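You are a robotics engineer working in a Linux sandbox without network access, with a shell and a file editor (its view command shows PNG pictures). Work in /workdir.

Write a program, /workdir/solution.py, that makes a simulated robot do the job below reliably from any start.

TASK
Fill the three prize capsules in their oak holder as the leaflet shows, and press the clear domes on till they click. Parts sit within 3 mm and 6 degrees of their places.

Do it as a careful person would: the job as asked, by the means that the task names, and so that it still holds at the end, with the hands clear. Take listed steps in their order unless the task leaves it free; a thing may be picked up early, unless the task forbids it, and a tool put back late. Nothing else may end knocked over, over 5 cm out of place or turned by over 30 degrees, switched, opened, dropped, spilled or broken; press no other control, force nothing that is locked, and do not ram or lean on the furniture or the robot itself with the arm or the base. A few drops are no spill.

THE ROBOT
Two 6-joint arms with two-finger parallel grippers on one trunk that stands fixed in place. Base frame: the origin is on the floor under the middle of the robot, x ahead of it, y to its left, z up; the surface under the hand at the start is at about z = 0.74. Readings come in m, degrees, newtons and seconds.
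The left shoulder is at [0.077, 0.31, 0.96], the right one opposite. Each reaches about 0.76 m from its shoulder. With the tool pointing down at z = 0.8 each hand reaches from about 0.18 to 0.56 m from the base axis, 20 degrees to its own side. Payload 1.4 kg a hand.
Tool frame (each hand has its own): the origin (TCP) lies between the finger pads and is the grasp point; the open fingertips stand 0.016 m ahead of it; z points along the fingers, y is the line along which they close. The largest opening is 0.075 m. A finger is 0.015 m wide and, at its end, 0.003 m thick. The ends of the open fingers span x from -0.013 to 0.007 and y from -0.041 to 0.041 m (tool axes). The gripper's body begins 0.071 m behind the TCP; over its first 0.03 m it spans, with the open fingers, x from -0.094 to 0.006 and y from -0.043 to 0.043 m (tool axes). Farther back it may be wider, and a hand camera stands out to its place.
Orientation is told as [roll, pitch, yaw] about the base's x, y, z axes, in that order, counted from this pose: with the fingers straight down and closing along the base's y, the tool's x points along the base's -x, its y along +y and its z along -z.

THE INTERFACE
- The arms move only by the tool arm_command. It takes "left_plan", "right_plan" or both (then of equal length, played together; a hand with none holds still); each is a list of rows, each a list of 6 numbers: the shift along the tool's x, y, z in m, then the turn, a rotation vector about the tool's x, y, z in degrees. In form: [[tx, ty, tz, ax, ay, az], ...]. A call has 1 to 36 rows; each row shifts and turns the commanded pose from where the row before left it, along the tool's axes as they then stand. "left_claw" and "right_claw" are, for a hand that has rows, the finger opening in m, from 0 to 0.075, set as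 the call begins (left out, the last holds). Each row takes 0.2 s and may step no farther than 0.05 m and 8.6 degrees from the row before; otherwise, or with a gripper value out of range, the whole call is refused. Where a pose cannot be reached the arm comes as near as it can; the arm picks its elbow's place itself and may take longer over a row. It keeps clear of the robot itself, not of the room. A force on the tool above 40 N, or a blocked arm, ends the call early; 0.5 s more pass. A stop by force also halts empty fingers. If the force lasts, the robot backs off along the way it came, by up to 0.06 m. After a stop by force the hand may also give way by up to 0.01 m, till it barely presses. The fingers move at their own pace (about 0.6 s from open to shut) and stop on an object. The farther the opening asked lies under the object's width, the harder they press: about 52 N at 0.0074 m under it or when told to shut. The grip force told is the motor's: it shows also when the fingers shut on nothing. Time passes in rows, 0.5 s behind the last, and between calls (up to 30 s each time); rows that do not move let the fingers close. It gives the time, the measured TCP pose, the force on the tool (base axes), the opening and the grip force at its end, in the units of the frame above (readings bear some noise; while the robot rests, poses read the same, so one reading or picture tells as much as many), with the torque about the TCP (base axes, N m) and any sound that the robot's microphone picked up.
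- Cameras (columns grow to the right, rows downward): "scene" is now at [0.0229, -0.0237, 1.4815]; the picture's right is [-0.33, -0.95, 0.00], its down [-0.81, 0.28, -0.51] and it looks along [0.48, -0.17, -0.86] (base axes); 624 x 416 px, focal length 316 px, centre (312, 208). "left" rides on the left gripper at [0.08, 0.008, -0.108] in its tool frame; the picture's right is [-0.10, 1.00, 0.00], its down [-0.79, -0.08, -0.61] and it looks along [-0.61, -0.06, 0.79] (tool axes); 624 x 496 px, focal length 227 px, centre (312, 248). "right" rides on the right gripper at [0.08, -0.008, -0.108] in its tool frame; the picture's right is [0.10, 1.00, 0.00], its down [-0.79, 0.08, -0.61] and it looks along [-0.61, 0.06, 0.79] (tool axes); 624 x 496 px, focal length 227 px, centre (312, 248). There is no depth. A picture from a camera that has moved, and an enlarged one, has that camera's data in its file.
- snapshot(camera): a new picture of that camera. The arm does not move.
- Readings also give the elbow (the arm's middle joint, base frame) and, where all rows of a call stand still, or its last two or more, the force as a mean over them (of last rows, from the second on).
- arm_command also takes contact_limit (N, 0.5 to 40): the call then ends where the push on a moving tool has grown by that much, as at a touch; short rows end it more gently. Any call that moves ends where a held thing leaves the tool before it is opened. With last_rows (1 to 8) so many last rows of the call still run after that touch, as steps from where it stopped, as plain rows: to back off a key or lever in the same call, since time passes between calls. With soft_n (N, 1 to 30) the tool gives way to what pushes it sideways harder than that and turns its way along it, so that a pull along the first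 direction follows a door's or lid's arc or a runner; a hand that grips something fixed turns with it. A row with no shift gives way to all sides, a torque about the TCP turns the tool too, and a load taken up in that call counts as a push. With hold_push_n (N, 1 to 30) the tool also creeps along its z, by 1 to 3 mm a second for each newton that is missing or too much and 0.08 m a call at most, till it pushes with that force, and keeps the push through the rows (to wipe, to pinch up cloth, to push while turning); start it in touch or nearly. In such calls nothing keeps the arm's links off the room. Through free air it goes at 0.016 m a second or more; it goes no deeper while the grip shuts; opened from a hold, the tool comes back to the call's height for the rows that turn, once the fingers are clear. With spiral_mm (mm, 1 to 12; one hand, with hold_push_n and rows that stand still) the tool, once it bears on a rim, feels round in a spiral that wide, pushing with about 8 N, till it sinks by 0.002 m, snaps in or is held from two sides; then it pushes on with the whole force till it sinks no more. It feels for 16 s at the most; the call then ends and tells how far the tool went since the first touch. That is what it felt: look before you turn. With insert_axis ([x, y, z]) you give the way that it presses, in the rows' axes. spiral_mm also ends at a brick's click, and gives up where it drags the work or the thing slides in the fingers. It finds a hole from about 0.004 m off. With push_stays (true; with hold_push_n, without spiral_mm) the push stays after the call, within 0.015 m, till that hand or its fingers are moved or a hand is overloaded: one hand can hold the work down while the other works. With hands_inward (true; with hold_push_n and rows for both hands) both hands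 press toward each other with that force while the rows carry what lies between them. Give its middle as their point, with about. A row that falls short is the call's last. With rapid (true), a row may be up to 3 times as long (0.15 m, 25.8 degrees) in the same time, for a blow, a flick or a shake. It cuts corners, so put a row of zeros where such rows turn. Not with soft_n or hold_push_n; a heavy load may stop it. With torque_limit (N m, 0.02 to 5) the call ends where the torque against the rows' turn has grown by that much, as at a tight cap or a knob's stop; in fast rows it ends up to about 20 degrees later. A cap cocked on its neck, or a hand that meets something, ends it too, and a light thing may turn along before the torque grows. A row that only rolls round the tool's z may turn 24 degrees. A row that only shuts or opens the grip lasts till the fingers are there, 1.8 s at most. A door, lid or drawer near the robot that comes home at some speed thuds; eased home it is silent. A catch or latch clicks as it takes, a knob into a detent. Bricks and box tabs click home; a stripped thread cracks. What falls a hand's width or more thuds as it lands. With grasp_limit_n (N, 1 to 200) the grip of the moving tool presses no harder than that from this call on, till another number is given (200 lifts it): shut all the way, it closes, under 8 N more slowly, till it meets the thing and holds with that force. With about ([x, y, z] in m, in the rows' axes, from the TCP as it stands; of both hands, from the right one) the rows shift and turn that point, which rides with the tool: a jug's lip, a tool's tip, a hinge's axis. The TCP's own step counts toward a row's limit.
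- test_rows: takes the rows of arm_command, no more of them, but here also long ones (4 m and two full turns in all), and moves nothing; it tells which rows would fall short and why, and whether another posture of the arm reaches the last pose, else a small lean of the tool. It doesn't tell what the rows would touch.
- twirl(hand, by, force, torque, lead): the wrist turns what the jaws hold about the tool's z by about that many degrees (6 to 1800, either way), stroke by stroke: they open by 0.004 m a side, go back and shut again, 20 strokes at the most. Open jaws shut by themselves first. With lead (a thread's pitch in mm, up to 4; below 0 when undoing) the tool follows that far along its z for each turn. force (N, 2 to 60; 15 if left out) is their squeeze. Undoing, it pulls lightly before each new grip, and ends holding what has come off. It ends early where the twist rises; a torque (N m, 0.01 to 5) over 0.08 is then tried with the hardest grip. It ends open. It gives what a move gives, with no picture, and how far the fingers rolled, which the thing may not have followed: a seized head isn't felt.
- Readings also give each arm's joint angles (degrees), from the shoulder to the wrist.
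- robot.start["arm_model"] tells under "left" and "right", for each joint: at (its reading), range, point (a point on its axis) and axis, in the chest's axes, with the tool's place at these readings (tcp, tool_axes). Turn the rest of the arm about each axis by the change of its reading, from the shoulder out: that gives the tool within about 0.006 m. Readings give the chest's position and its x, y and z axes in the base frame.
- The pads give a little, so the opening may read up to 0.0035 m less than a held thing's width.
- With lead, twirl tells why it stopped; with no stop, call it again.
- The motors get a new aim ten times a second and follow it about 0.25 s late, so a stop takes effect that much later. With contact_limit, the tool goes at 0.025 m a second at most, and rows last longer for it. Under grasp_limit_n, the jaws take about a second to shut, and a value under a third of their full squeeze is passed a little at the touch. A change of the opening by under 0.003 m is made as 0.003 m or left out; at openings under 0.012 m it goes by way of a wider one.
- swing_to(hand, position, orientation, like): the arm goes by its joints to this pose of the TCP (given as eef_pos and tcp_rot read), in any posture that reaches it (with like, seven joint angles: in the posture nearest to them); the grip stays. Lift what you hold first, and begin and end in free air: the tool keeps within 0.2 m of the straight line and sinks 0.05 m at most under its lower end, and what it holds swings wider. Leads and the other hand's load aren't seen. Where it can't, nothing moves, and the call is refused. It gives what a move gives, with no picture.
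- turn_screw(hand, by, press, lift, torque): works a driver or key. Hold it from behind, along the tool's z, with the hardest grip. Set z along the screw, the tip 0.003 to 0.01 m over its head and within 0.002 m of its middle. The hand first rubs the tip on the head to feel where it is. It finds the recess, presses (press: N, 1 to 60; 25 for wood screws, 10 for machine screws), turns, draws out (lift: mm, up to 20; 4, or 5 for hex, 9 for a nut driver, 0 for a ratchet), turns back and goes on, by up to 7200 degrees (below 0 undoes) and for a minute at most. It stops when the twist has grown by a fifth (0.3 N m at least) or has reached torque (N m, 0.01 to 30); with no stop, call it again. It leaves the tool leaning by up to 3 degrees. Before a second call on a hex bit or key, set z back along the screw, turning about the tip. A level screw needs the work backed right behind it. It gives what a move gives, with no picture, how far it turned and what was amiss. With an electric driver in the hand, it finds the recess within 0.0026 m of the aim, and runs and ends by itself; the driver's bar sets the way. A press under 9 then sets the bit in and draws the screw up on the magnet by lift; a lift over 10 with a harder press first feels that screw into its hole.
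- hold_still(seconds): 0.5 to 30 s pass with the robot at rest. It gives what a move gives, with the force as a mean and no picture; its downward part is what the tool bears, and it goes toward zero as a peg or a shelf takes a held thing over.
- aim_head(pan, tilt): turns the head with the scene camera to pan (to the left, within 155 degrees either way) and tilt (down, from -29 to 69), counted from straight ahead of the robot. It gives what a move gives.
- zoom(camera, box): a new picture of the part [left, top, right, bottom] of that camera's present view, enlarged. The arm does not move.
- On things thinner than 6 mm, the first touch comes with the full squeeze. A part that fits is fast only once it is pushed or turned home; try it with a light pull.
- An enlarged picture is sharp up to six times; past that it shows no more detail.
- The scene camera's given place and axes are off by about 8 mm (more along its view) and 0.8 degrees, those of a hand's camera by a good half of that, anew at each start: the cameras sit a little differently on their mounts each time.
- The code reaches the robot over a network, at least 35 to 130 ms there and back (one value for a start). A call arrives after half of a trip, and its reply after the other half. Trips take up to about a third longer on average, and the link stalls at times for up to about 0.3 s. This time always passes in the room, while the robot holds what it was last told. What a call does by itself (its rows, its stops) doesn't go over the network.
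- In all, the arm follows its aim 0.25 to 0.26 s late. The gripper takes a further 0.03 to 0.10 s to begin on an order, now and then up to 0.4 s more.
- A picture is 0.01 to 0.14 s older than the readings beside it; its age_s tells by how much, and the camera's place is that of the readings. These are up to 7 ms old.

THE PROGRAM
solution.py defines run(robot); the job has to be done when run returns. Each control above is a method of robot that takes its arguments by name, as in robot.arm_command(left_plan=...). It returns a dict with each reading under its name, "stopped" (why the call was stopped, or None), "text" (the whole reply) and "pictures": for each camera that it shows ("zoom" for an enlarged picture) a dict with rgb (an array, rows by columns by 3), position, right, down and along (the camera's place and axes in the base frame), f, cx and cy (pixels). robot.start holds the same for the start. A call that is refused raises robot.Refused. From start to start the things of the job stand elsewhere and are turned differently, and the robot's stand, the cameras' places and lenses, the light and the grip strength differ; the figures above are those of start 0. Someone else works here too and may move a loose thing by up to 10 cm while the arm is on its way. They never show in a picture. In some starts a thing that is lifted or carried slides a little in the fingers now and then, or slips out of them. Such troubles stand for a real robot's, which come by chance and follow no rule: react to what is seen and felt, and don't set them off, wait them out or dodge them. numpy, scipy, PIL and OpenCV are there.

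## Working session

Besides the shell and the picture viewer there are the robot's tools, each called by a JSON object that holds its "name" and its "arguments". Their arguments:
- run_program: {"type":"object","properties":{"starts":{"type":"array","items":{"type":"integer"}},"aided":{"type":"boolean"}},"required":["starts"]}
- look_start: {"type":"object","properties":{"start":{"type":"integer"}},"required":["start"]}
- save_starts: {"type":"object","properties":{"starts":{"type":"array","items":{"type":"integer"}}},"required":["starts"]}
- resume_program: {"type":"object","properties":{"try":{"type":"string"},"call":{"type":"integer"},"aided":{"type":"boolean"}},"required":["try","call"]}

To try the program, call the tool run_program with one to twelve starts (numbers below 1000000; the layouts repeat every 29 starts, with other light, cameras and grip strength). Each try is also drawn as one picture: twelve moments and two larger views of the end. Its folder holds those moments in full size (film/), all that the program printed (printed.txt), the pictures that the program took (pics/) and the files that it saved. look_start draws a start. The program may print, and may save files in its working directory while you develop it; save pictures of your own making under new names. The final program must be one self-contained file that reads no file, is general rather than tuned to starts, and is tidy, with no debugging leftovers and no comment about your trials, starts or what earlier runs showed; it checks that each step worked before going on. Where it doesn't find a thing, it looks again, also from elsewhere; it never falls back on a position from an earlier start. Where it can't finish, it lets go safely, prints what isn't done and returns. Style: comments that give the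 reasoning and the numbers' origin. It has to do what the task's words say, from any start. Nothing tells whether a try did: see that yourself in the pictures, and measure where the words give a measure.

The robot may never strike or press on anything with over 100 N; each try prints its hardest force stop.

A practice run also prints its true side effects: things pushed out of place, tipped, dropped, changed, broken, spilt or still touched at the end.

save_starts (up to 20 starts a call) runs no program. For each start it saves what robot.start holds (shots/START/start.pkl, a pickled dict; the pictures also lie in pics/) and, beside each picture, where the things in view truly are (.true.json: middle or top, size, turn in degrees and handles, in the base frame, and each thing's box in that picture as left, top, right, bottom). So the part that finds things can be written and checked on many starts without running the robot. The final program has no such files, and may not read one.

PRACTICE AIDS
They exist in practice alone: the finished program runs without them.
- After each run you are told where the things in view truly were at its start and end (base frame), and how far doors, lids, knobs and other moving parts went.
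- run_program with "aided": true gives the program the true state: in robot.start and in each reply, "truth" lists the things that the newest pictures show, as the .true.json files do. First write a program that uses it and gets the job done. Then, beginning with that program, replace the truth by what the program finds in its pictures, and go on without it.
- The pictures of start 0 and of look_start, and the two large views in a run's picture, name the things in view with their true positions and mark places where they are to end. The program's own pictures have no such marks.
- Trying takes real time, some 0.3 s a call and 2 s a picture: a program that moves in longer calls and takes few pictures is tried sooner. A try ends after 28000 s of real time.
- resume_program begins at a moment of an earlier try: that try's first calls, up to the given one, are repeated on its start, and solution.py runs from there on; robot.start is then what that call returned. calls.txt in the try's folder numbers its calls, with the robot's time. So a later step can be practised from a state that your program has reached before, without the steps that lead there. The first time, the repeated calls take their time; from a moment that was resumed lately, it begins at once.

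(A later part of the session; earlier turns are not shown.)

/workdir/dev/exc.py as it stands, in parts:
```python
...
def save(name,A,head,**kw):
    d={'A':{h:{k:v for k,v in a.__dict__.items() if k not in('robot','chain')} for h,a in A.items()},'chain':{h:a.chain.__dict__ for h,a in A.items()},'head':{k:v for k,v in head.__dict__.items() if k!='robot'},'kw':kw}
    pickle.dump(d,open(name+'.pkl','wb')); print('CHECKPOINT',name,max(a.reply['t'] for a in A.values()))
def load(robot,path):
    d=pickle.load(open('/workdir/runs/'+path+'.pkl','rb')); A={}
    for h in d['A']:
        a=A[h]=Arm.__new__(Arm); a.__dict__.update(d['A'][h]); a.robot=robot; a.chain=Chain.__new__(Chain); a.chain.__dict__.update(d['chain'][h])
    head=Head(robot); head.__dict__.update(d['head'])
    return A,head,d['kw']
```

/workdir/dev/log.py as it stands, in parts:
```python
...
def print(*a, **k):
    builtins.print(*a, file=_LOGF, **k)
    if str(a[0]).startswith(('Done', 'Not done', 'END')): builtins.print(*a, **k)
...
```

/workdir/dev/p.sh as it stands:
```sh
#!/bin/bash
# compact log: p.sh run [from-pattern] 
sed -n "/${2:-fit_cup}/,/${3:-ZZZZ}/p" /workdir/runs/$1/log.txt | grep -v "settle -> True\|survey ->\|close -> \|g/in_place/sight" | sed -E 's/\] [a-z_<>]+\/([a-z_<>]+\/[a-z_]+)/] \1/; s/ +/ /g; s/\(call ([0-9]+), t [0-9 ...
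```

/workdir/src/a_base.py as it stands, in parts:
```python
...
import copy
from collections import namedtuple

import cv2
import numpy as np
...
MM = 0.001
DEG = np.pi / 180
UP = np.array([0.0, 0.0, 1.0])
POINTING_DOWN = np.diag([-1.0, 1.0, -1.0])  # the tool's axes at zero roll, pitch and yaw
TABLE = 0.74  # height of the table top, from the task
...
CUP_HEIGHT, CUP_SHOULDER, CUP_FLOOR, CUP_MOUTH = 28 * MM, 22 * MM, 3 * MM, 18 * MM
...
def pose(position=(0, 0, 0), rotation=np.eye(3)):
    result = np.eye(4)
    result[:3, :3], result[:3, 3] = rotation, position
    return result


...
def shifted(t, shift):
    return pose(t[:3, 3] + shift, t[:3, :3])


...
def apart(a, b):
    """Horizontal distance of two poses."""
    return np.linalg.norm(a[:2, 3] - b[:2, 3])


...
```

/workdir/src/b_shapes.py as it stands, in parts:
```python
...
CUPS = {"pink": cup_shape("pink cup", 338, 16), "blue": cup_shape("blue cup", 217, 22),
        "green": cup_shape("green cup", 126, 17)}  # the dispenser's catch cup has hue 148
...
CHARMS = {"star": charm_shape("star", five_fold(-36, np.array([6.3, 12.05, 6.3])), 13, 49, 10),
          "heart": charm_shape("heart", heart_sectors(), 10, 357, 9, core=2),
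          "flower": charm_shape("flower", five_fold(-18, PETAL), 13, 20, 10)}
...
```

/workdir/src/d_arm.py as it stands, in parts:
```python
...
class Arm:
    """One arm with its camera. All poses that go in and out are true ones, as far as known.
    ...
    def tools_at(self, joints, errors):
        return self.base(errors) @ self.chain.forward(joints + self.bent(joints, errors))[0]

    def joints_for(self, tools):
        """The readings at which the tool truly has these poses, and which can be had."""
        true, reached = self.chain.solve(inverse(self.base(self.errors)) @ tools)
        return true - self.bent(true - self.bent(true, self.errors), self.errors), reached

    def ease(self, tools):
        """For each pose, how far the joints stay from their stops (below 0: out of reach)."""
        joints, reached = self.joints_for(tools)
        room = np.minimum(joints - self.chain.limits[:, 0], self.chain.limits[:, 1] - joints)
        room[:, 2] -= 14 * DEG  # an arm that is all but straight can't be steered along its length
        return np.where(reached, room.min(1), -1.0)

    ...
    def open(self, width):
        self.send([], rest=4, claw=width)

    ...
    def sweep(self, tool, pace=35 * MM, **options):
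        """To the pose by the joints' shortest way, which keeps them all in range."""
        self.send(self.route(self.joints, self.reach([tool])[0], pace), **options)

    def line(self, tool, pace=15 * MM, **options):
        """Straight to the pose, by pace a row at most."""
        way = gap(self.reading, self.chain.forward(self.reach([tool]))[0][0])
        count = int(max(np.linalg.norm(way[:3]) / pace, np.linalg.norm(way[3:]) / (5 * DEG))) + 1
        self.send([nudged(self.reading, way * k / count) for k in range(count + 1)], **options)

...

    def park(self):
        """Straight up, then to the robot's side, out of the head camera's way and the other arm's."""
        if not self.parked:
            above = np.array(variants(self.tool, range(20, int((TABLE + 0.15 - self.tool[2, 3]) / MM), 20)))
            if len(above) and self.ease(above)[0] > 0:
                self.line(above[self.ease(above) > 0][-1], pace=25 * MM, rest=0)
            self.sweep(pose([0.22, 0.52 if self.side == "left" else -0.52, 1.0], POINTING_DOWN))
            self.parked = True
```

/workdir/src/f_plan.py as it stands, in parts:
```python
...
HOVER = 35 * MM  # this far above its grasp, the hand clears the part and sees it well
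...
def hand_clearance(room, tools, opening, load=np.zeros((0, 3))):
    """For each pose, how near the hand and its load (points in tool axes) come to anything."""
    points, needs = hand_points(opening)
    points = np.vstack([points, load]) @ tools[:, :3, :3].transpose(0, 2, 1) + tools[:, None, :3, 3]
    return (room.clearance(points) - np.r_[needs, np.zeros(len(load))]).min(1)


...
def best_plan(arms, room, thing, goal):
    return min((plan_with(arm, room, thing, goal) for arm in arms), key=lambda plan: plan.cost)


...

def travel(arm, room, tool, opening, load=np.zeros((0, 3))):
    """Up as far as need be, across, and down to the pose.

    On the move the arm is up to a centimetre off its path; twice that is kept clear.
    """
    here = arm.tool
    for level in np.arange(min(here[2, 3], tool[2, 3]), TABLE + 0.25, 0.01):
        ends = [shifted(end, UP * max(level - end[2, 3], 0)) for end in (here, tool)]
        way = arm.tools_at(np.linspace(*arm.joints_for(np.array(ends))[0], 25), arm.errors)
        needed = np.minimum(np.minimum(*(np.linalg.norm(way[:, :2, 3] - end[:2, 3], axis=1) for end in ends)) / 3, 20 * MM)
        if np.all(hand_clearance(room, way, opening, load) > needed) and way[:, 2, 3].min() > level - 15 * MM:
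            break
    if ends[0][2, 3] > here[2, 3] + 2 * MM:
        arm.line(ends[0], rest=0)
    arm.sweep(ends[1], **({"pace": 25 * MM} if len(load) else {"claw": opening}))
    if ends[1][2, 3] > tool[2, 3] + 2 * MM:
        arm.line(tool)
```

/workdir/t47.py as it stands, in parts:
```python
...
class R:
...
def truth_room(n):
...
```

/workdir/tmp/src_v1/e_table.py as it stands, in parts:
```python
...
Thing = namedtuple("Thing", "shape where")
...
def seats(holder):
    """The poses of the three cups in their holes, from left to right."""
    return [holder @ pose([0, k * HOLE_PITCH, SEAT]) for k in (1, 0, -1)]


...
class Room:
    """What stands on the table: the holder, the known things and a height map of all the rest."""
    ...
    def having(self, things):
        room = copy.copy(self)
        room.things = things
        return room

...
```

{"name": "run_program", "arguments": {"starts": [2,4,9,19], "aided": true}}

```text
start 2: the program ran to its end; ended at 966 s after 516 calls; force stops 0; side effects: none; picture: runs/029_start2/film.png
truly, at the start (base frame, m): capsule cup middle [0.48, 0.258, 0.754], turned -154.0 degrees; puffy star charm middle [0.542, 0.088, 0.746], turned -23.0 degrees; capsule cup middle [0.425, 0.371, 0.754], turned -136.0 degrees; puffy heart charm middle [0.375, 0.146, 0.746], turned 9.0 degrees; capsule cup middle [0.64, 0.144, 0.754], turned -78.0 degrees; puffy flower charm middle [0.385, -0.111, 0.746], turned -123.0 degrees; capsule dome middle [0.542, -0.018, 0.754], turned -100.0 degrees; capsule dome middle [0.375, -0.225, 0.754], turned 42.0 degrees; capsule dome middle [0.519, -0.107, 0.754], turned -122.0 degrees; dispenser tube middle [0.505, 0.445, 0.781], turned -90.0 degrees;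 gumball bead middle [0.425, 0.495, 0.764], turned -90.0 degrees; puffy butterfly charm middle [0.551, 0.04, 0.746], turned -78.0 degrees; gumball bead middle [0.425, 0.545, 0.764], turned -90.0 degrees; bead rest middle [0.425, 0.545, 0.747], turned -90.0 degrees; dispenser lid middle [0.505, 0.52, 0.746], turned -90.0 degrees; gumball bead middle [0.425, 0.595, 0.764], turned -90.0 degrees
truly, at the end (base frame, m): capsule cup middle [0.46, 0.144, 0.765], turned -167.0 degrees; capsule cup middle [0.46, 0.069, 0.765], turned -171.0 degrees; puffy heart charm middle [0.461, 0.071, 0.76], turned -90.0 degrees; capsule cup middle [0.46, -0.006, 0.765], turned -86.0 degrees; puffy flower charm middle [0.459, -0.004, 0.76], turned -93.0 degrees; capsule dome middle [0.46, 0.144, 0.787], turned -98.0 degrees; capsule dome middle [0.46, -0.006, 0.787], turned 67.0 degrees; capsule dome middle [0.46, 0.069, 0.787], turned -102.0 degrees; gumball bead middle [0.425, 0.545, 0.764], turned -90.0 degrees; gumball bead middle [0.425, 0.495, 0.764], turned -90.0 degrees; gumball bead middle [0.425, 0.595, 0.764], turned -90.0 degrees; bead rest middle [0.425, 0.545, 0.747], turned -90.0 degrees; dispenser tube middle [0.505, 0.445, 0.781], turned -90.0 degrees; dispenser lid middle [0.505, 0.52, 0.746], turned -90.0 degrees; catch cup middle [0.505, 0.595, 0.749], turned -90.0 degrees
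Done: three capsules are filled and clicked shut.
END calls 516 t 966.0 cpu 138

start 4: the program ran to its end; ended at 949 s after 518 calls; force stops 0; side effects: none; picture: runs/029_start4/film.png
truly, at the start (base frame, m): capsule cup middle [0.604, 0.35, 0.754], turned -121.0 degrees; puffy star charm middle [0.51, 0.069, 0.746], turned 163.0 degrees; capsule cup middle [0.399, 0.083, 0.754], turned -143.0 degrees; puffy heart charm middle [0.518, 0.133, 0.746], turned -27.0 degrees; capsule cup middle [0.478, 0.193, 0.754], turned -102.0 degrees; puffy flower charm middle [0.486, 0.263, 0.746], turned -54.0 degrees; capsule dome middle [0.529, -0.295, 0.754], turned 88.0 degrees; capsule dome middle [0.44, -0.161, 0.754], turned 104.0 degrees; capsule dome middle [0.372, -0.073, 0.754], turned -111.0 degrees; gumball bead middle [0.425, 0.545, 0.764], turned -90.0 degrees; gumball bead middle [0.425, 0.495, 0.764], turned -90.0 degrees; gumball bead middle [0.425, 0.445, 0.764], turned -90.0 degrees; bead rest middle [0.425, 0.495, 0.747], turned -90.0 degrees; catch cup middle [0.505, 0.545, 0.749], turned -90.0 degrees; dispenser lid middle [0.505, 0.47, 0.746], turned -90.0 degrees; dispenser tube middle [0.505, 0.395, 0.781], turned -90.0 degrees
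truly, at the end (base frame, m): capsule cup middle [0.461, 0.094, 0.765], turned -149.0 degrees; puffy star charm middle [0.462, 0.093, 0.76], turned -92.0 degrees; capsule cup middle [0.46, 0.019, 0.765], turned -160.0 degrees; puffy heart charm middle [0.461, 0.02, 0.76], turned -86.0 degrees; capsule cup middle [0.46, -0.055, 0.765], turned -133.0 degrees; puffy flower charm middle [0.459, -0.054, 0.76], turned -90.0 degrees; capsule dome middle [0.46, 0.019, 0.787], turned 128.0 degrees; capsule dome middle [0.46, -0.055, 0.787], turned 112.0 degrees; capsule dome middle [0.461, 0.094, 0.787], turned -85.0 degrees; gumball bead middle [0.425, 0.495, 0.764], turned -90.0 degrees; gumball bead middle [0.425, 0.545, 0.764], turned -90.0 degrees; gumball bead middle [0.425, 0.445, 0.764], turned -90.0 degrees; bead rest middle [0.425, 0.495, 0.747], turned -90.0 degrees; dispenser tube middle [0.505, 0.395, 0.781], turned -90.0 degrees; catch cup middle [0.505, 0.545, 0.749], turned -90.0 degrees; dispenser lid middle [0.505, 0.47, 0.746], turned -90.0 degrees
Done: three capsules are filled and clicked shut.
END calls 518 t 948.7 cpu 142

start 9: the program ran to its end; ended at 592 s after 320 calls; force stops 0; side effects: none; picture: runs/029_start9/film.png
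truly, at the start (base frame, m): capsule cup middle [0.37, 0.144, 0.754], turned -18.0 degrees; puffy star charm middle [0.585, 0.124, 0.746], turned 17.0 degrees; capsule cup middle [0.515, 0.2, 0.754], turned -42.0 degrees; puffy heart charm middle [0.414, -0.015, 0.746], turned 159.0 degrees; capsule cup middle [0.589, 0.37, 0.754], turned 12.0 degrees; puffy flower charm middle [0.631, -0.036, 0.746], turned 149.0 degrees; capsule dome middle [0.503, -0.216, 0.754], turned 133.0 degrees; capsule dome middle [0.61, 0.039, 0.754], turned 142.0 degrees; capsule dome middle [0.397, -0.119, 0.754], turned -133.0 degrees; dispenser tube middle [0.505, 0.395, 0.781], turned -90.0 degrees; gumball bead middle [0.425, 0.445, 0.764], turned -90.0 degrees; puffy butterfly charm middle [0.551, -0.01, 0.746], turned -78.0 degrees; gumball bead middle [0.425, 0.495, 0.764], turned -90.0 degrees; bead rest middle [0.425, 0.495, 0.747], turned -90.0 degrees; dispenser lid middle [0.505, 0.47, 0.746], turned -90.0 degrees; gumball bead middle [0.425, 0.545, 0.764], turned -90.0 degrees
truly, at the end (base frame, m): capsule cup middle [0.461, 0.095, 0.765], turned -22.0 degrees; puffy star charm middle [0.462, 0.095, 0.76], turned -87.0 degrees; capsule cup middle [0.46, 0.02, 0.765], turned -51.0 degrees; puffy heart charm middle [0.459, 0.021, 0.76], turned -88.0 degrees; capsule cup middle [0.459, -0.055, 0.765], turned -26.0 degrees; puffy flower charm middle [0.631, -0.036, 0.746], turned 149.0 degrees; capsule dome middle [0.503, -0.216, 0.754], turned 133.0 degrees; capsule dome middle [0.61, 0.039, 0.754], turned 142.0 degrees; capsule dome middle [0.397, -0.119, 0.754], turned -133.0 degrees; gumball bead middle [0.425, 0.495, 0.764], turned -90.0 degrees; gumball bead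 middle [0.425, 0.545, 0.764], turned -90.0 degrees; gumball bead middle [0.425, 0.445, 0.764], turned -90.0 degrees; bead rest middle [0.425, 0.495, 0.747], turned -90.0 degrees; dispenser tube middle [0.505, 0.395, 0.781], turned -90.0 degrees; catch cup middle [0.505, 0.545, 0.749], turned -90.0 degrees; dispenser lid middle [0.505, 0.47, 0.746], turned -90.0 degrees
Not done: the flower in the blue cup, and what comes after it.
END calls 320 t 550.6 cpu 139

start 19: the program ran to its end; ended at 1038 s after 580 calls; force stops 0; side effects: none; picture: runs/029_start19/film.png
truly, at the start (base frame, m): capsule cup middle [0.549, 0.165, 0.754], turned 165.0 degrees; puffy star charm middle [0.371, -0.087, 0.746], turned -75.0 degrees; capsule cup middle [0.323, 0.068, 0.754], turned 99.0 degrees; puffy heart charm middle [0.513, 0.101, 0.746], turned 107.0 degrees; capsule cup middle [0.528, -0.076, 0.754], turned 120.0 degrees; puffy flower charm middle [0.587, 0.069, 0.746], turned 91.0 degrees; capsule dome middle [0.296, -0.083, 0.754], turned 141.0 degrees; capsule dome middle [0.586, -0.269, 0.754], turned 178.0 degrees; capsule dome middle [0.56, -0.184, 0.754], turned 63.0 degrees; puffy butterfly charm middle [0.551, -0.01, 0.746], turned -78.0 degrees; dispenser tube middle [0.505, 0.395, 0.781], turned -90.0 degrees; gumball bead middle [0.425, 0.445, 0.764], turned -90.0 degrees
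truly, at the end (base frame, m): capsule cup middle [0.46, 0.094, 0.765], turned 157.0 degrees; puffy star charm middle [0.46, 0.094, 0.76], turned -91.0 degrees; capsule cup middle [0.46, 0.02, 0.765], turned 39.0 degrees; puffy heart charm middle [0.459, 0.021, 0.76], turned -91.0 degrees; capsule cup middle [0.46, -0.055, 0.765], turned 45.0 degrees; puffy flower charm middle [0.46, -0.053, 0.76], turned -90.0 degrees; capsule dome middle [0.46, 0.094, 0.787], turned 175.0 degrees; capsule dome middle [0.46, -0.055, 0.787], turned -154.0 degrees; capsule dome middle [0.46, 0.02, 0.787], turned 82.0 degrees; gumball bead middle [0.425, 0.495, 0.764], turned -90.0 degrees; gumball bead middle [0.425, 0.545, 0.764], turned -90.0 degrees; gumball bead middle [0.425, 0.445, 0.764], turned -90.0 degrees; bead rest middle [0.425, 0.495, 0.747], turned -90.0 degrees; dispenser tube middle [0.505, 0.395, 0.781], turned -90.0 degrees; catch cup middle [0.505, 0.545, 0.749], turned -90.0 degrees; dispenser lid middle [0.505, 0.47, 0.746], turned -90.0 degrees
Done: three capsules are filled and clicked shut.
END calls 580 t 1038.3 cpu 136
```

```bash
cd /workdir && for s in 2 4 19; do echo == $s; grep -E "Trying|!!|^slide|^turn_cup|set_down|press" runs/029_start$s/log.txt | cut -c1-140; done; echo; dev/p.sh 029_start9 "fit_charm flower" | head -80
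```

```text
== 2
Trying again: the blue cup isn't where the head saw it
slide [-2.   0.8] pink cup  (call 200, t 379, cpu 76)
turn_cup 6.0  (call 263, t 485, cpu 90)
slide [2.3 1.1] blue cup  (call 326, t 596, cpu 106)
slide [-2.4  1.4] blue cup  (call 344, t 630, cpu 108)
   !! call 411 arm_command None ['heard: snap']
   press -> True n 6 clicks 1
   !! call 458 arm_command None ['heard: snap']
   press -> True n 6 clicks 2
   !! call 510 arm_command None ['heard: snap']
   press -> True n 6 clicks 3
== 4
slide [25.  0.] star  (call 50, t 94, cpu 26)
turn_cup 4.0  (call 199, t 378, cpu 78)
slide [ 3.  -0.9] green cup  (call 259, t 477, cpu 91)
slide [1.6 0.3] blue cup  (call 326, t 589, cpu 106)
turn_cup -4.0  (call 347, t 624, cpu 110)
   !! call 410 arm_command None ['heard: snap']
   press -> True n 6 clicks 1
   !! call 465 arm_command None ['heard: snap']
   press -> True n 6 clicks 2
   !! call 513 arm_command None ['heard: snap']
   press -> True n 6 clicks 1
== 19
slide [25.  0.] heart  (call 50, t 96, cpu 27)
turn_cup 5.0  (call 249, t 438, cpu 77)
slide [-1.3  2.1] green cup  (call 306, t 536, cpu 90)
turn_cup -46.0  (call 324, t 570, cpu 93)
turn_cup -89.0  (call 385, t 682, cpu 106)
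turn_cup -14.0  (call 411, t 721, cpu 108)
   !! call 479 arm_command None ['heard: snap']
   press -> True n 6 clicks 1
   !! call 529 arm_command None ['heard: snap']
   press -> True n 6 clicks 2
   !! call 575 arm_command None ['heard: snap']
   press -> True n 6 clicks 1

achieve == fit_charm flower blue cup #275
 in_place -> True TRUTH [0.459, -0.055, 0.765] yaw 64 tilt 0 cup TRUTH [0.459, -0.055, 0.765] yaw 64 tilt 0
 filled -> False
 [75] g/close_up flower sup 0.91 vis 1.00 off [-1.8 0.4 -0. -0. 0. 38. ] at [627.2 -37.7 740. ] yaw 92.0
 loop [-5. -1. 11. -9. -1.]
 close_up -> yaw -124.0 TRUTH [0.631, -0.036, 0.746] yaw 239 tilt 0
carry flower at [627.2 -37.7 740. ] put_charm right cost 4.6 lean 36 goal [455.8 -55.6] yaw -52 #280
Trying again: the right arm doesn't reach
 in_place -> True TRUTH [0.459, -0.055, 0.765] yaw 64 tilt 0 cup TRUTH [0.459, -0.055, 0.765] yaw 64 tilt 0
 filled -> False
 [77] g/close_up flower sup 0.94 vis 1.00 off [ -1.1 0.5 -0. -0. 0. -33.2] at [627.2 -37.6 740. ] yaw 20.8
 loop [-2. -9. 2. 16. -9.]
 close_up -> yaw -123.2 TRUTH [0.631, -0.036, 0.746] yaw 239 tilt 0
carry flower at [627.2 -37.6 740. ] put_charm right cost 4.6 lean 36 goal [455.8 -55.6] yaw -52 #285
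Trying again: the right arm doesn't reach
 in_place -> True TRUTH [0.459, -0.055, 0.765] yaw 64 tilt 0 cup TRUTH [0.459, -0.055, 0.765] yaw 64 tilt 0
 filled -> False
 [79] g/close_up flower sup 0.94 vis 1.00 off [ -1.1 0.4 0. -0. 0. -32.9] at [627.1 -37.6 740. ] yaw 21.1
 loop [-1. -6. 1. 9. -9.]
 close_up -> yaw -122.9 TRUTH [0.631, -0.036, 0.746] yaw 239 tilt 0
carry flower at [627.1 -37.6 740. ] put_charm right cost 4.6 lean 36 goal [455.8 -55.6] yaw -52 #290
Trying again: the right arm doesn't reach
 in_place -> True TRUTH [0.459, -0.055, 0.765] yaw 64 tilt 0 cup TRUTH [0.459, -0.055, 0.765] yaw 64 tilt 0
 filled -> False
 [81] g/close_up flower sup 0.91 vis 1.00 off [ -1.8 0.4 -0. -0. 0. -33.7] at [627.2 -37.7 740. ] yaw 20.3
 loop [-1. -6. 0. 13. -9.]
 close_up -> yaw -123.7 TRUTH [0.631, -0.036, 0.746] yaw 239 tilt 0
carry flower at [627.2 -37.7 740. ] put_charm right cost 4.6 lean 36 goal [455.8 -55.6] yaw -52 #295
Trying again: the right arm doesn't reach
 in_place -> True TRUTH [0.459, -0.055, 0.765] yaw 64 tilt 0 cup TRUTH [0.459, -0.055, 0.765] yaw 64 tilt 0
 filled -> False
 [83] g/close_up flower sup 0.93 vis 1.00 off [ -1. 0.3 0. 0. 0. -33.4] at [627.1 -37.6 740. ] yaw 20.6
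 loop [-0. -5. 2. 16. -9.]
 close_up -> yaw -123.4 TRUTH [0.631, -0.036, 0.746] yaw 239 tilt 0
carry flower at [627.1 -37.6 740. ] put_charm right cost 4.6 lean 36 goal [455.8 -55.6] yaw -52 #300
Trying again: the right arm doesn't reach
 in_place -> True TRUTH [0.459, -0.055, 0.765] yaw 64 tilt 0 cup TRUTH [0.459, -0.055, 0.765] yaw 64 tilt 0
 filled -> False
 [85] g/close_up flower sup 0.93 vis 1.00 off [-1. 0.2 -0. -0. 0. 38.4] at [627.2 -37.7 740. ] yaw 92.4
 loop [ -5. 1. 16. -10. -1.]
 close_up -> yaw -123.6 TRUTH [0.631, -0.036, 0.746] yaw 239 tilt 0
carry flower at [627.2 -37.7 740. ] put_charm right cost 4.6 lean 36 goal [455.8 -55.6] yaw -52 #305
Trying again: the right arm doesn't reach
 in_place -> True TRUTH [0.459, -0.055, 0.765] yaw 64 tilt 0 cup TRUTH [0.459, -0.055, 0.765] yaw 64 tilt 0
 filled -> False
 [87] g/close_up flower sup 0.91 vis 1.00 off [ -1.8 0.4 0. 0. 0. -33.8] at [627.2 -37.6 740. ] yaw 20.2
 loop [ -1. -6. -1. 14. -10.]
 close_up -> yaw -123.8 TRUTH [0.631, -0.036, 0.746] yaw 239 tilt 0
carry flower at [627.2 -37.6 740. ] put_charm right cost 4.6 lean 36 goal [455.8 -55.6] yaw -52 #310
Trying again: the right arm doesn't reach
 in_place -> True TRUTH [0.459, -0.055, 0.765] yaw 64 tilt 0 cup TRUTH [0.459, -0.055, 0.765] yaw 64 tilt 0
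 filled -> False
 [89] g/close_up flower sup 0.92 vis 1.00 off [ -1. 0.3 0. -0. 0. -33.2] at [627.2 -37.6 740. ] yaw 20.8
 loop [-0. -6. 2. 15. -9.]
 close_up -> yaw -123.2 TRUTH [0.631, -0.036, 0.746] yaw 239 tilt 0
carry flower at [627.2 -37.6 740. ] put_charm right cost 4.6 lean 36 goal [455.8 -55.6] yaw -52 #315
Trying again: the right arm doesn't reach
 in_place -> True TRUTH [0.459, -0.055, 0.765] yaw 64 tilt 0 cup TRUTH [0.459, -0.055, 0.765] yaw 64 tilt 0
 filled -> False
 [91] g/close_up flower sup 0.96 vis 1.00 off [-1.1 0.5 0. -0. 0. 38.8] at [627.1 -37.6 740. ] yaw 92.8
 loop [-4. 1. 8. -9. -1.]
 close_up -> yaw -123.2 TRUTH [0.631, -0.036, 0.746] yaw 239 tilt 0
carry flower at [627.1 -37.6 740. ] put_charm right cost 4.6 lean 36 goal [455.8 -55.6] yaw -52 #320
Trying again: the right arm doesn't reach
Not done: the flower in the blue cup, and what comes after it.
END calls 320 t 550.6 cpu 139
```

View /workdir/runs/029_start9/film.png

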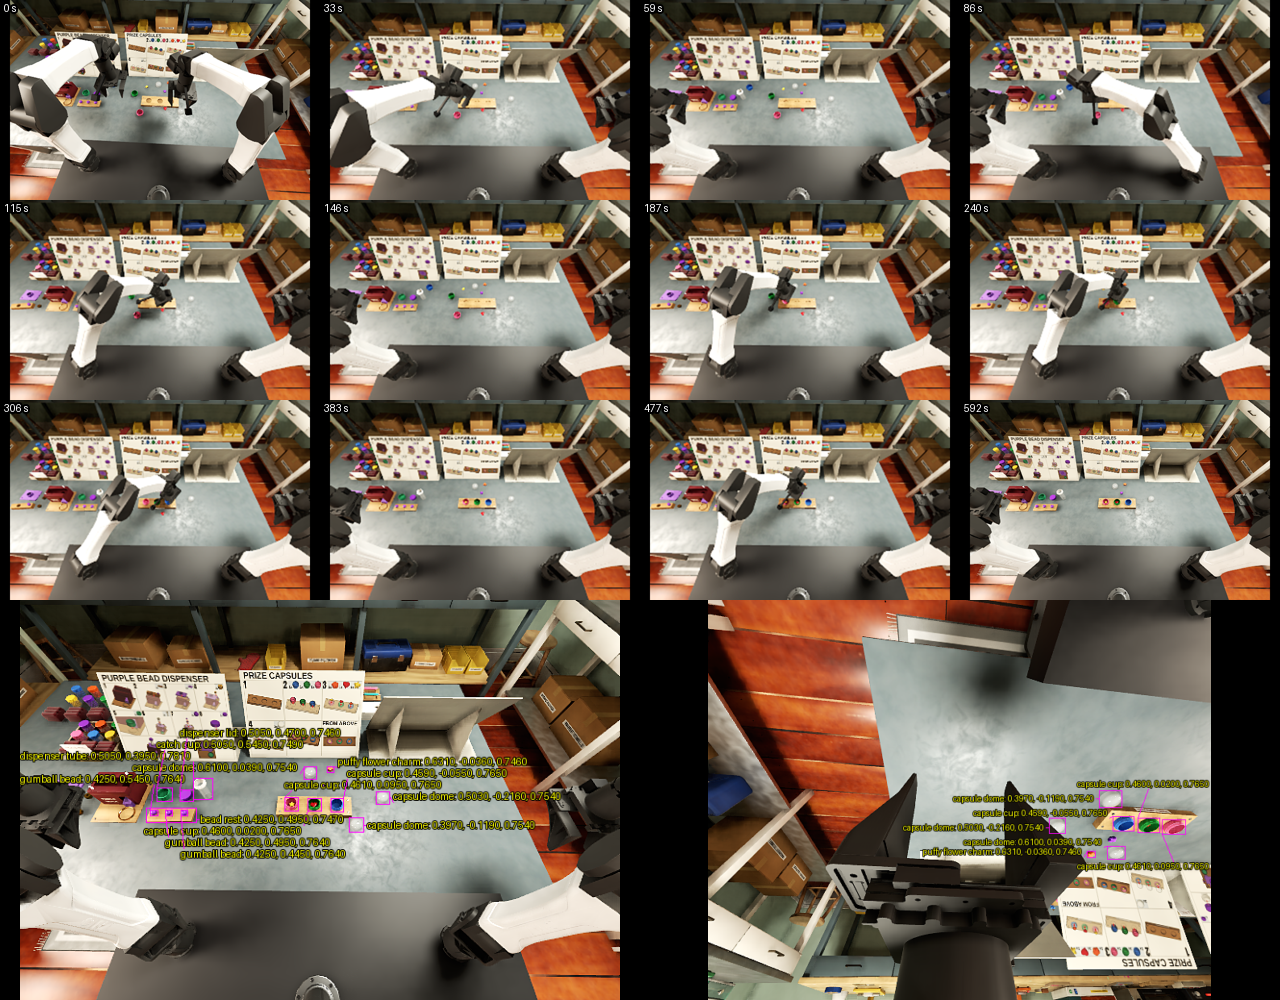

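```bash
cd /workdir && cat t47.py; cat dev/util.py | head -60; ls *.py; ls shots | head -50
```

```text
exec(open('dev/util.py').read())
class R:
    Refused=KeyError
    def __init__(s,n): s.start=pickle.load(open(f'shots/{n}/start.pkl','rb'))
def truth_room(n):
    T={}
    for c in('scene','left','right'):
        j=json.load(open(f'shots/{n}/pics/000_{c}.true.json')); j=j if isinstance(j,list) else j.get('things',j)
        for t in j: T[(t['name'],tuple(t['centre']))]=t
    T=list(T.values()); things=[]
    hx,hy=[np.subtract(t['centre'][:2],o) for k,o in(('tube',(.045,.375)),('bead rest',(-.035,.475)),('butterfly',(.091,-.03))) for t in T if k in t['name']][0]
    cups=iter(CUPS.values())
    for t in T:
        w=upright([*t['centre'][:2],TABLE],(t['yaw']+90)*DEG)
        if 'capsule cup' in t['name']: things.append(Thing(next(cups),w))
        elif 'dome' in t['name']: things.append(Thing(DOME,w))
        elif 'tube' in t['name']: things.append(Thing(TUBE,w))
        elif 'butterfly' in t['name']: things.append(Thing(Shape('butterfly',CHARMS['flower'].pieces),w))
        elif 'charm' in t['name']: things.append(Thing(CHARMS[t['name'].split()[1]],w))
    room=Room.__new__(Room); room.holder=upright([hx,hy,TABLE]); room.things=things; room.distances=[]
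    return room
if __name__=='__main__':
  for n in (map(int,sys.argv[1:]) if sys.argv[1:] else range(29)):
    room=truth_room(n); rob=R(n); arms=[Arm(rob,s) for s in('left','right')]; S=seats(room.holder); out=[]
    seated=[Thing(CUPS['pink'],s) for s in S]
    for t in room.things:
        if t.shape in CUPS.values(): rm=room; goals=[S[[c for c,_ in LEAFLET].index(t.shape.name.split()[0])]]
        elif t.shape in CHARMS.values(): rm=room.having([x for x in room.things if x.shape not in CUPS.values()]+seated); goals=[shifted(S[[c for _,c in LEAFLET].index(t.shape.name)],UP*CUP_HEIGHT)]
        elif t.shape is DOME: rm=room.having([x for x in room.things if x.shape is not TUBE and (x.shape is DOME or x.shape not in GRIPS)]+seated); goals=[shifted(S[1],UP*CUP_SHOULDER)]
        else: continue
        p=best_plan(arms,rm,t,goals[0]); q=best_plan(arms,room,t,free_spot(arms,room)) if p.cost>4 else p
        out.append('%s %.1f'%(t.shape.name[:2],p.cost)+('' if p.cost<=4 else '<%.1f at %d,%d lean %d op %d>'%(q.cost,*((t.where[:2,3]-room.holder[:2,3])/MM),np.degrees(np.arccos(-q.hold[2,2]))+.5,q.opening/MM)))
    print(n,len(out),' '.join(out),flush=True)
import sys,glob,pickle,json,time
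from PIL import Image
for _f in sorted(glob.glob('/workdir/src/[a-z]_*.py')): exec(compile(open(_f).read(),_f,'exec'))
np.set_printoptions(linewidth=200,suppress=True,precision=2)
def overlay(view,items,k=1,crop=None):
    im=cv2.resize(np.clip(255*(view.rgb/255)**.75,0,255).astype(np.uint8),None,fx=k,fy=k,interpolation=cv2.INTER_CUBIC)
    for it in items:
        shape,where=it[:2]; pts=visible_edges(view.behind(it[2]) if len(it)>2 and len(it[2]) else view,shape,where,count=70)[0]
        P=apply(where,pts)
        if hasattr(shape,'loop'): P=np.vstack([P,apply(where,shape.loop+ring(2*MM,0,0,8))])
        for u in view.project(P): cv2.circle(im,(int((u[0]*k-.5)*16),int((u[1]*k-.5)*16)),14,(0,255,255) if len(it)<4 else it[3],-1,cv2.LINE_AA,4)
    if crop is not None:
        c=view.project(crop[0])*k; im=cv2.getRectSubPix(im,(crop[1],crop[1]),(float(c[0]),float(c[1])))
    return im
def sheet(ims,cols,name='/workdir/tmp/m.png',labels=None):
    h=max(i.shape[0] for i in ims);w=max(i.shape[1] for i in ims); W=np.zeros((h*((len(ims)+cols-1)//cols),w*cols,3),np.uint8)
    for i,m in enumerate(ims):
        m=m.copy()
        if labels: cv2.putText(m,str(labels[i]),(3,13),0,.45,(255,255,0),1,cv2.LINE_AA)
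        W[h*(i//cols):h*(i//cols)+m.shape[0],w*(i%cols):w*(i%cols)+m.shape[1]]=m
    Image.fromarray(W).save(name)
def grey_gains(rgb):
    m=np.median(rgb.reshape(-1,3),0); return m.mean()/m
from scipy.spatial import cKDTree
U=np.array([MM]*3+[DEG]*3)
def refine(build,x,sx,obs,rounds=5,reach=2.5,verbose=True):
    """obs: list of [view,pose,blockers,prior pose,sigma]; joint shape fit, poses marginalised"""
    x=np.array(x,float);x0=x.copy();sx=np.array(sx,float)
    for it in range(rounds):
        sh=build(x); Hs=np.diag(sx**-2.);g=(x0-x)/sx**2; sup=[];rms=[]
        alts=[build(x+.05*np.eye(len(x))[i]*np.minimum(sx,1)) for i in range(len(x))]
        for o in obs:
            v,w,bl,pr,sg=o; v=v.behind(bl); f=fit(v,sh,pr,sg,.0008,start=w); o[1]=w=f.where; sup.append(f.support)
            pts,n,_,_=visible_edges(v,sh,w); W=apply(w,pts); u=v.project(W); rc=max(reach,.0005*v.scale(w[:3,3]))
            off,sl=slopes(v.tone,u,n,rc); m,stv=peaks(off,np.linalg.norm(sl,axis=2),rc)
            wt=(stv>.12)/(1+(m/(.3*rc))**2)**2/(.5*rc)**2; rms.append(np.sqrt((wt*m*m).sum()/wt.sum()))
            Jp=np.array([((v.project(apply(nudged(w,1e-5*e),pts))-u)*n).sum(1)/1e-5 for e in np.eye(6)]).T
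            def dist(s2):
                p2,n2,_=edges_of(v,s2,w,900); u2=v.project(apply(w,p2)); d,i=cKDTree(np.c_[u2,3*n2]).query(np.c_[u,3*n]); return np.clip(((u2[i]-u)*n2[i]).sum(1),-1.5,1.5)*(d<2)
            d0=dist(sh); Jx=np.array([(dist(a)-d0)/(.05*min(sx[i],1)) for i,a in enumerate(alts)]).T
            A=Jp.T@(Jp*wt[:,None])+np.diag(sg**-2.); B=Jp.T@(Jx*wt[:,None]); b=Jp.T@(wt*m)+gap(w,pr)/sg**2
            Hs+=Jx.T@(Jx*wt[:,None])-B.T@np.linalg.solve(A,B); g+=Jx.T@(wt*m)-B.T@np.linalg.solve(A,b)
        x=x+np.linalg.solve(Hs,g)
        if verbose: print(it,x,'sup',np.mean(sup).round(3),'rms',np.mean(rms).round(3))
    print('sd',np.sqrt(np.diag(np.linalg.inv(Hs))), 'sups',np.round(sup,2))
    return x

def plot(series,title='',w=300,h=220):
    im=np.full((h,w,3),255,np.uint8); X=np.concatenate([s[0] for s in series]);Y=np.concatenate([s[1] for s in series])
    x0,x1,y0,y1=X.min(),X.max()+1e-9,Y.min(),Y.max()+1e-9
    cols=[(0,0,200),(200,0,0),(0,140,0),(0,0,0),(200,120,0)]
    for s,c in zip(series,cols):
        P=np.c_[10+(np.array(s[0])-x0)/(x1-x0)*(w-20),h-20-(np.array(s[1])-y0)/(y1-y0)*(h-45)]
        if len(s)<3: cv2.polylines(im,[np.int32(P*16)],False,c,1,cv2.LINE_AA,4)
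        for p in P: cv2.circle(im,(int(p[0]),int(p[1])),2,c,-1)
    cv2.putText(im,f'{title}',(3,12),0,.4,(0,0,0),1,cv2.LINE_AA); cv2.putText(im,f'x {x0:.2f}..{x1:.2f} y {y0:.2f}..{y1:.2f}',(3,h-4),0,.4,(0,0,0),1,cv2.LINE_AA)
    return im

def load_log(run):
    return pickle.load(open(f'/workdir/runs/{run}/log.pkl','rb'))
mont.py
solution.py
t1.py
t10.py
t11.py
t12.py
t13.py
t14.py
t15.py
t16.py
t17.py
t18.py
t19.py
t2.py
t20.py
t21.py
t22.py
t23.py
t24.py
t25.py
t26.py
t27.py
t28.py
t29.py
t3.py
t30.py
t31.py
t32.py
t33.py
t34.py
t35.py
t36.py
t37.py
t38.py
t39.py
t4.py
t40.py
t41.py
t42.py
t43.py
t44.py
t45.py
t46.py
t47.py
t48.py
t49.py
t5.py
t6.py
t7.py
t8.py
t9.py
tab.py
0
1
10
11
12
13
14
15
16
17
18
19
2
20
21
22
23
24
25
26
27
28
3
4
5
6
7
8
9
```

```bash
cd /workdir && cat > t50.py <<'EOF'
exec(open('t47.py').read().split("if __name__")[0])
n=9; room=truth_room(n); rob=R(n); arms=[Arm(rob,s) for s in('left','right')]; S=seats(room.holder)
print([(t.shape.name,t.where[:2,3]) for t in room.things])
fl=[t for t in room.things if t.shape is CHARMS['flower']][0]
rm=room.having([x for x in room.things if x.shape not in CUPS.values()]+[Thing(CUPS['pink'],s) for s in S])
p=best_plan(arms,rm,fl,shifted(S[2],UP*CUP_HEIGHT)); arm=p.arm; print(p.cost,arm.side,np.degrees(np.arccos(-p.hold[2,2])))
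tool=shifted(fl.where@p.hold,UP*HOVER); here=pose([.22,-.52,1.],POINTING_DOWN)
for level in np.arange(tool[2,3],TABLE+.25,.01):
    ends = [shifted(end, UP * max(level - end[2, 3], 0)) for end in (here, tool)]
    way = arm.tools_at(np.linspace(*arm.joints_for(np.array(ends))[0], 25), arm.errors)
    needed = np.minimum(np.minimum(*(np.linalg.norm(way[:, :2, 3] - end[:2, 3], axis=1) for end in ends)) / 3, 20 * MM)
    print('%.3f'%level, arm.ease(np.array(ends))/DEG, (hand_clearance(rm, way, p.opening)-needed).min()/MM, (way[:,2,3].min()-level)/MM, way[:,0,3].max())
EOF
python3 t50.py
```

```text
[('pink cup', array([0.37, 0.14])), ('star', array([0.58, 0.12])), ('blue cup', array([0.52, 0.2 ])), ('heart', array([ 0.41, -0.01])), ('green cup', array([0.59, 0.37])), ('flower', array([ 0.63, -0.04])), ('dome', array([ 0.5 , -0.22])), ('dome', array([0.61, 0.04])), ('dome', array([ 0.4 , -0.12])), ('tube', array([0.51, 0.4 ])), ('butterfly', array([ 0.55, -0.01]))]
4.267333620384272 right 36.0
0.795 [ 7.71 27.45] 25.00259110873218 -7.572342752837358e-08 0.6294001176332106
0.805 [ 7.71 26.39] 34.45255746716765 -1.2028344986703132e-07 0.6290821522622496
0.815 [ 7.71 25.1 ] 43.93564168752383 -2.0509105524979532e-07 0.6288143319535476
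0.825 [ 7.71 23.56] 53.03551010450302 -3.8427172555088873e-07 0.628603267273036
0.835 [ 7.71 21.71] 60.934084037968546 -8.161001874285034e-07 0.6284588013389032
0.845 [ 7.71 19.49] 69.37693869676167 -2.0894644903179938e-06 0.6283964650632734
0.855 [ 7.71 16.77] 78.1879485937526 -7.797934409303764e-06 0.6284431345117993
0.865 [ 7.71 13.29] 87.25560746912095 -4.381252904916977e-05 0.628653192189074
0.875 [7.71 8.33] 96.50675509356465 -0.0005707555720269042 0.6291772145337026
0.885 [  7.71 -57.3 ] 105.6411645034278 -0.14323041701935768 0.6303627219651307
0.895 [  7.71 -57.3 ] 111.31450501017817 -2.414684645011933 0.6290267498414357
0.905 [  7.71 -57.3 ] 121.38938533838298 -2.130214449032497 0.6254812518771488
0.915 [  7.71 -57.3 ] 128.52446841219393 -3.7143987382530774 0.6193782277219899
0.925 [  7.71 -57.3 ] 135.8141086015387 -5.3045905695517925 0.6155846718055761
0.935 [  7.71 -57.3 ] 144.46109362489204 -6.0199859946503675 0.6162965421639159
0.945 [  7.71 -57.3 ] 151.75014384430153 -7.7462838610800056 0.6133325404292744
0.955 [  7.71 -57.3 ] 158.86332249584584 -9.669995931840369 0.6102817702093709
0.965 [  7.71 -57.3 ] 165.78753736100848 -11.802124558500825 0.6071362502266009
0.975 [  7.71 -57.3 ] 172.51728293909684 -14.149287292204326 0.6039005535543982
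0.985 [  7.71 -57.3 ] 179.04918517228677 -16.71685397117606 0.6007199443221285
```

```bash
cd /workdir && cat >> t50.py <<'EOF'
h,d,th=pickle.load(open('runs/029_start9/room.pkl','rb')); rm.distances=d; rm.holder=h
print([(n,w[:2,3]) for n,w in th])
for level in np.arange(tool[2,3],TABLE+.15,.01):
    ends = [shifted(end, UP * max(level - end[2, 3], 0)) for end in (here, tool)]
    way = arm.tools_at(np.linspace(*arm.joints_for(np.array(ends))[0], 25), arm.errors)
    needed = np.minimum(np.minimum(*(np.linalg.norm(way[:, :2, 3] - end[:2, 3], axis=1) for end in ends)) / 3, 20 * MM)
    c=(hand_clearance(rm, way, p.opening)-needed)
    print('%.3f'%level, arm.ease(np.array(ends))/DEG, c.min()/MM, c.argmin(), way[c.argmin(),:3,3])
H=np.zeros(Room.CELLS)
for dd,top in zip(d,Room.LEVELS[1:]): H[dd==0]=top
Image.fromarray(cv2.resize(cv2.applyColorMap(np.uint8(np.sqrt(H/.2)*255),cv2.COLORMAP_JET)[::-1,::-1,::-1],None,fx=2.5,fy=2.5,interpolation=0)).save('tmp/m.png')
EOF
python3 t50.py | tail -12
```

```text
0.985 [  7.71 -57.3 ] 179.04918517228677 -16.71685397117606 0.6007199443221285
[("CUPS['pink']", array([0.37, 0.14])), ("CUPS['blue']", array([0.59, 0.37])), ("CUPS['green']", array([0.51, 0.2 ])), ("CHARMS['star']", array([0.58, 0.12])), ("CHARMS['heart']", array([ 0.41, -0.01])), ("CHARMS['flower']", array([ 0.63, -0.04])), ('DOME', array([0.61, 0.04])), ('tube', array([0.51, 0.39])), ('DOME', array([ 0.49, -0.22])), ('DOME', array([ 0.39, -0.12]))]
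0.795 [ 7.71 27.45] -21.9999998100102 22 [ 0.63 -0.11  0.82]
0.805 [ 7.71 26.39] -21.9999998100102 22 [ 0.63 -0.11  0.83]
0.815 [ 7.71 25.1 ] -21.486829336132406 22 [ 0.63 -0.11  0.83]
0.825 [ 7.71 23.56] -20.0 19 [ 0.62 -0.21  0.87]
0.835 [ 7.71 21.71] -20.0 20 [ 0.62 -0.18  0.87]
0.845 [ 7.71 19.49] -20.0 20 [ 0.62 -0.18  0.88]
0.855 [ 7.71 16.77] -20.0 20 [ 0.62 -0.18  0.89]
0.865 [ 7.71 13.29] -20.0 20 [ 0.62 -0.18  0.9 ]
0.875 [7.71 8.33] -15.999999810010195 20 [ 0.62 -0.18  0.9 ]
0.885 [  7.71 -57.3 ] -15.999999810010195 20 [ 0.63 -0.18  0.91]
```

View /workdir/tmp/m.png

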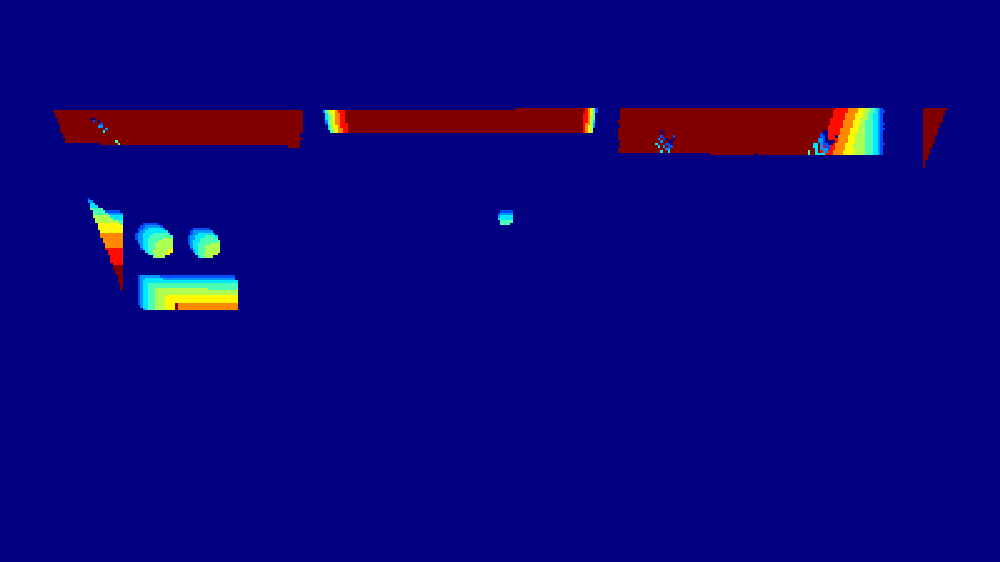

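```bash
cd /workdir && python3 - <<'EOF'
import re
p='src/f_plan.py'; s=open(p).read()
i=s.index('def travel(')
s=s[:i]+'''def travel(arm, room, tool, opening, load=np.zeros((0, 3))):
    """Up and back as far as need be, across, and on to the pose.

    On the move the arm is up to a centimetre off its path; twice that is kept clear.
    """
    here, options = arm.tool, []
    for radius, height in product((1, 0.55, 0.45), np.arange(min(here[2, 3], tool[2, 3]), TABLE + 0.25, 0.01)):
        corners = np.array([here, arm.tucked(here, height, radius), arm.tucked(tool, height, radius), tool])
        joints, reached = arm.joints_for(corners)
        legs = [arm.tools_at(np.linspace(*leg), arm.errors) for leg in zip(joints, joints[1:], (5, 25, 5))]
        way = np.vstack(legs)
        needed = np.minimum(np.min([[apart(end, step) for step in way] for end in (here, tool)], 0) / 3, 20 * MM)
        lacking = np.r_[needed - hand_clearance(room, way, opening, load), height - 15 * MM - legs[1][:, 2, 3]]
        options.append((np.maximum(lacking, 0).sum() + (not reached.all()), corners))
        if options[-1][0] == 0:
            break
    _, leaving, arriving, _ = min(options, key=lambda option: option[0])[1]
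    if np.abs(leaving - here).max() > 2 * MM:
        arm.line(leaving, rest=0)
    arm.sweep(arriving, **({"pace": 25 * MM} if len(load) else {"claw": opening}))
    if np.abs(arriving - tool).max() > 2 * MM:
        arm.line(tool)


'''
open(p,'w').write(s)
p='src/a_base.py'; s=open(p).read()
s=s.replace("from collections import namedtuple\n","from collections import namedtuple\nfrom itertools import product\n")
open(p,'w').write(s)
p='src/d_arm.py'; s=open(p).read()
i=s.index('    def park(self):')
s=s[:i]+'''    def tucked(self, tool, height, radius):
        """The pose lifted to that height at least, and drawn in to within that radius of the shoulder."""
        out = tool[:2, 3] - self.chain.points[0, :2]
        return shifted(tool, [*out * min(radius / np.linalg.norm(out) - 1, 0), max(height - tool[2, 3], 0)])

    def park(self):
        """Up and back, then to the robot's side, out of the head camera's way and the other arm's."""
        if not self.parked:
            # The tall things at the table's back begin some 0.57 m from the shoulders.
            above = np.array([self.tucked(self.tool, TABLE + rise, 0.52) for rise in np.arange(0.15, 0.06, -0.02)])
            above = above[self.ease(above) > 0]
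            if len(above) and np.abs(above[0] - self.tool).max() > 20 * MM:
                self.line(above[0], pace=25 * MM, rest=0)
            self.sweep(pose([0.22, 0.52 if self.side == "left" else -0.52, 1.0], POINTING_DOWN))
            self.parked = True


'''
open(p,'w').write(s)
EOF
dev/build.sh dev/log.py
```

```text
(no output)
```

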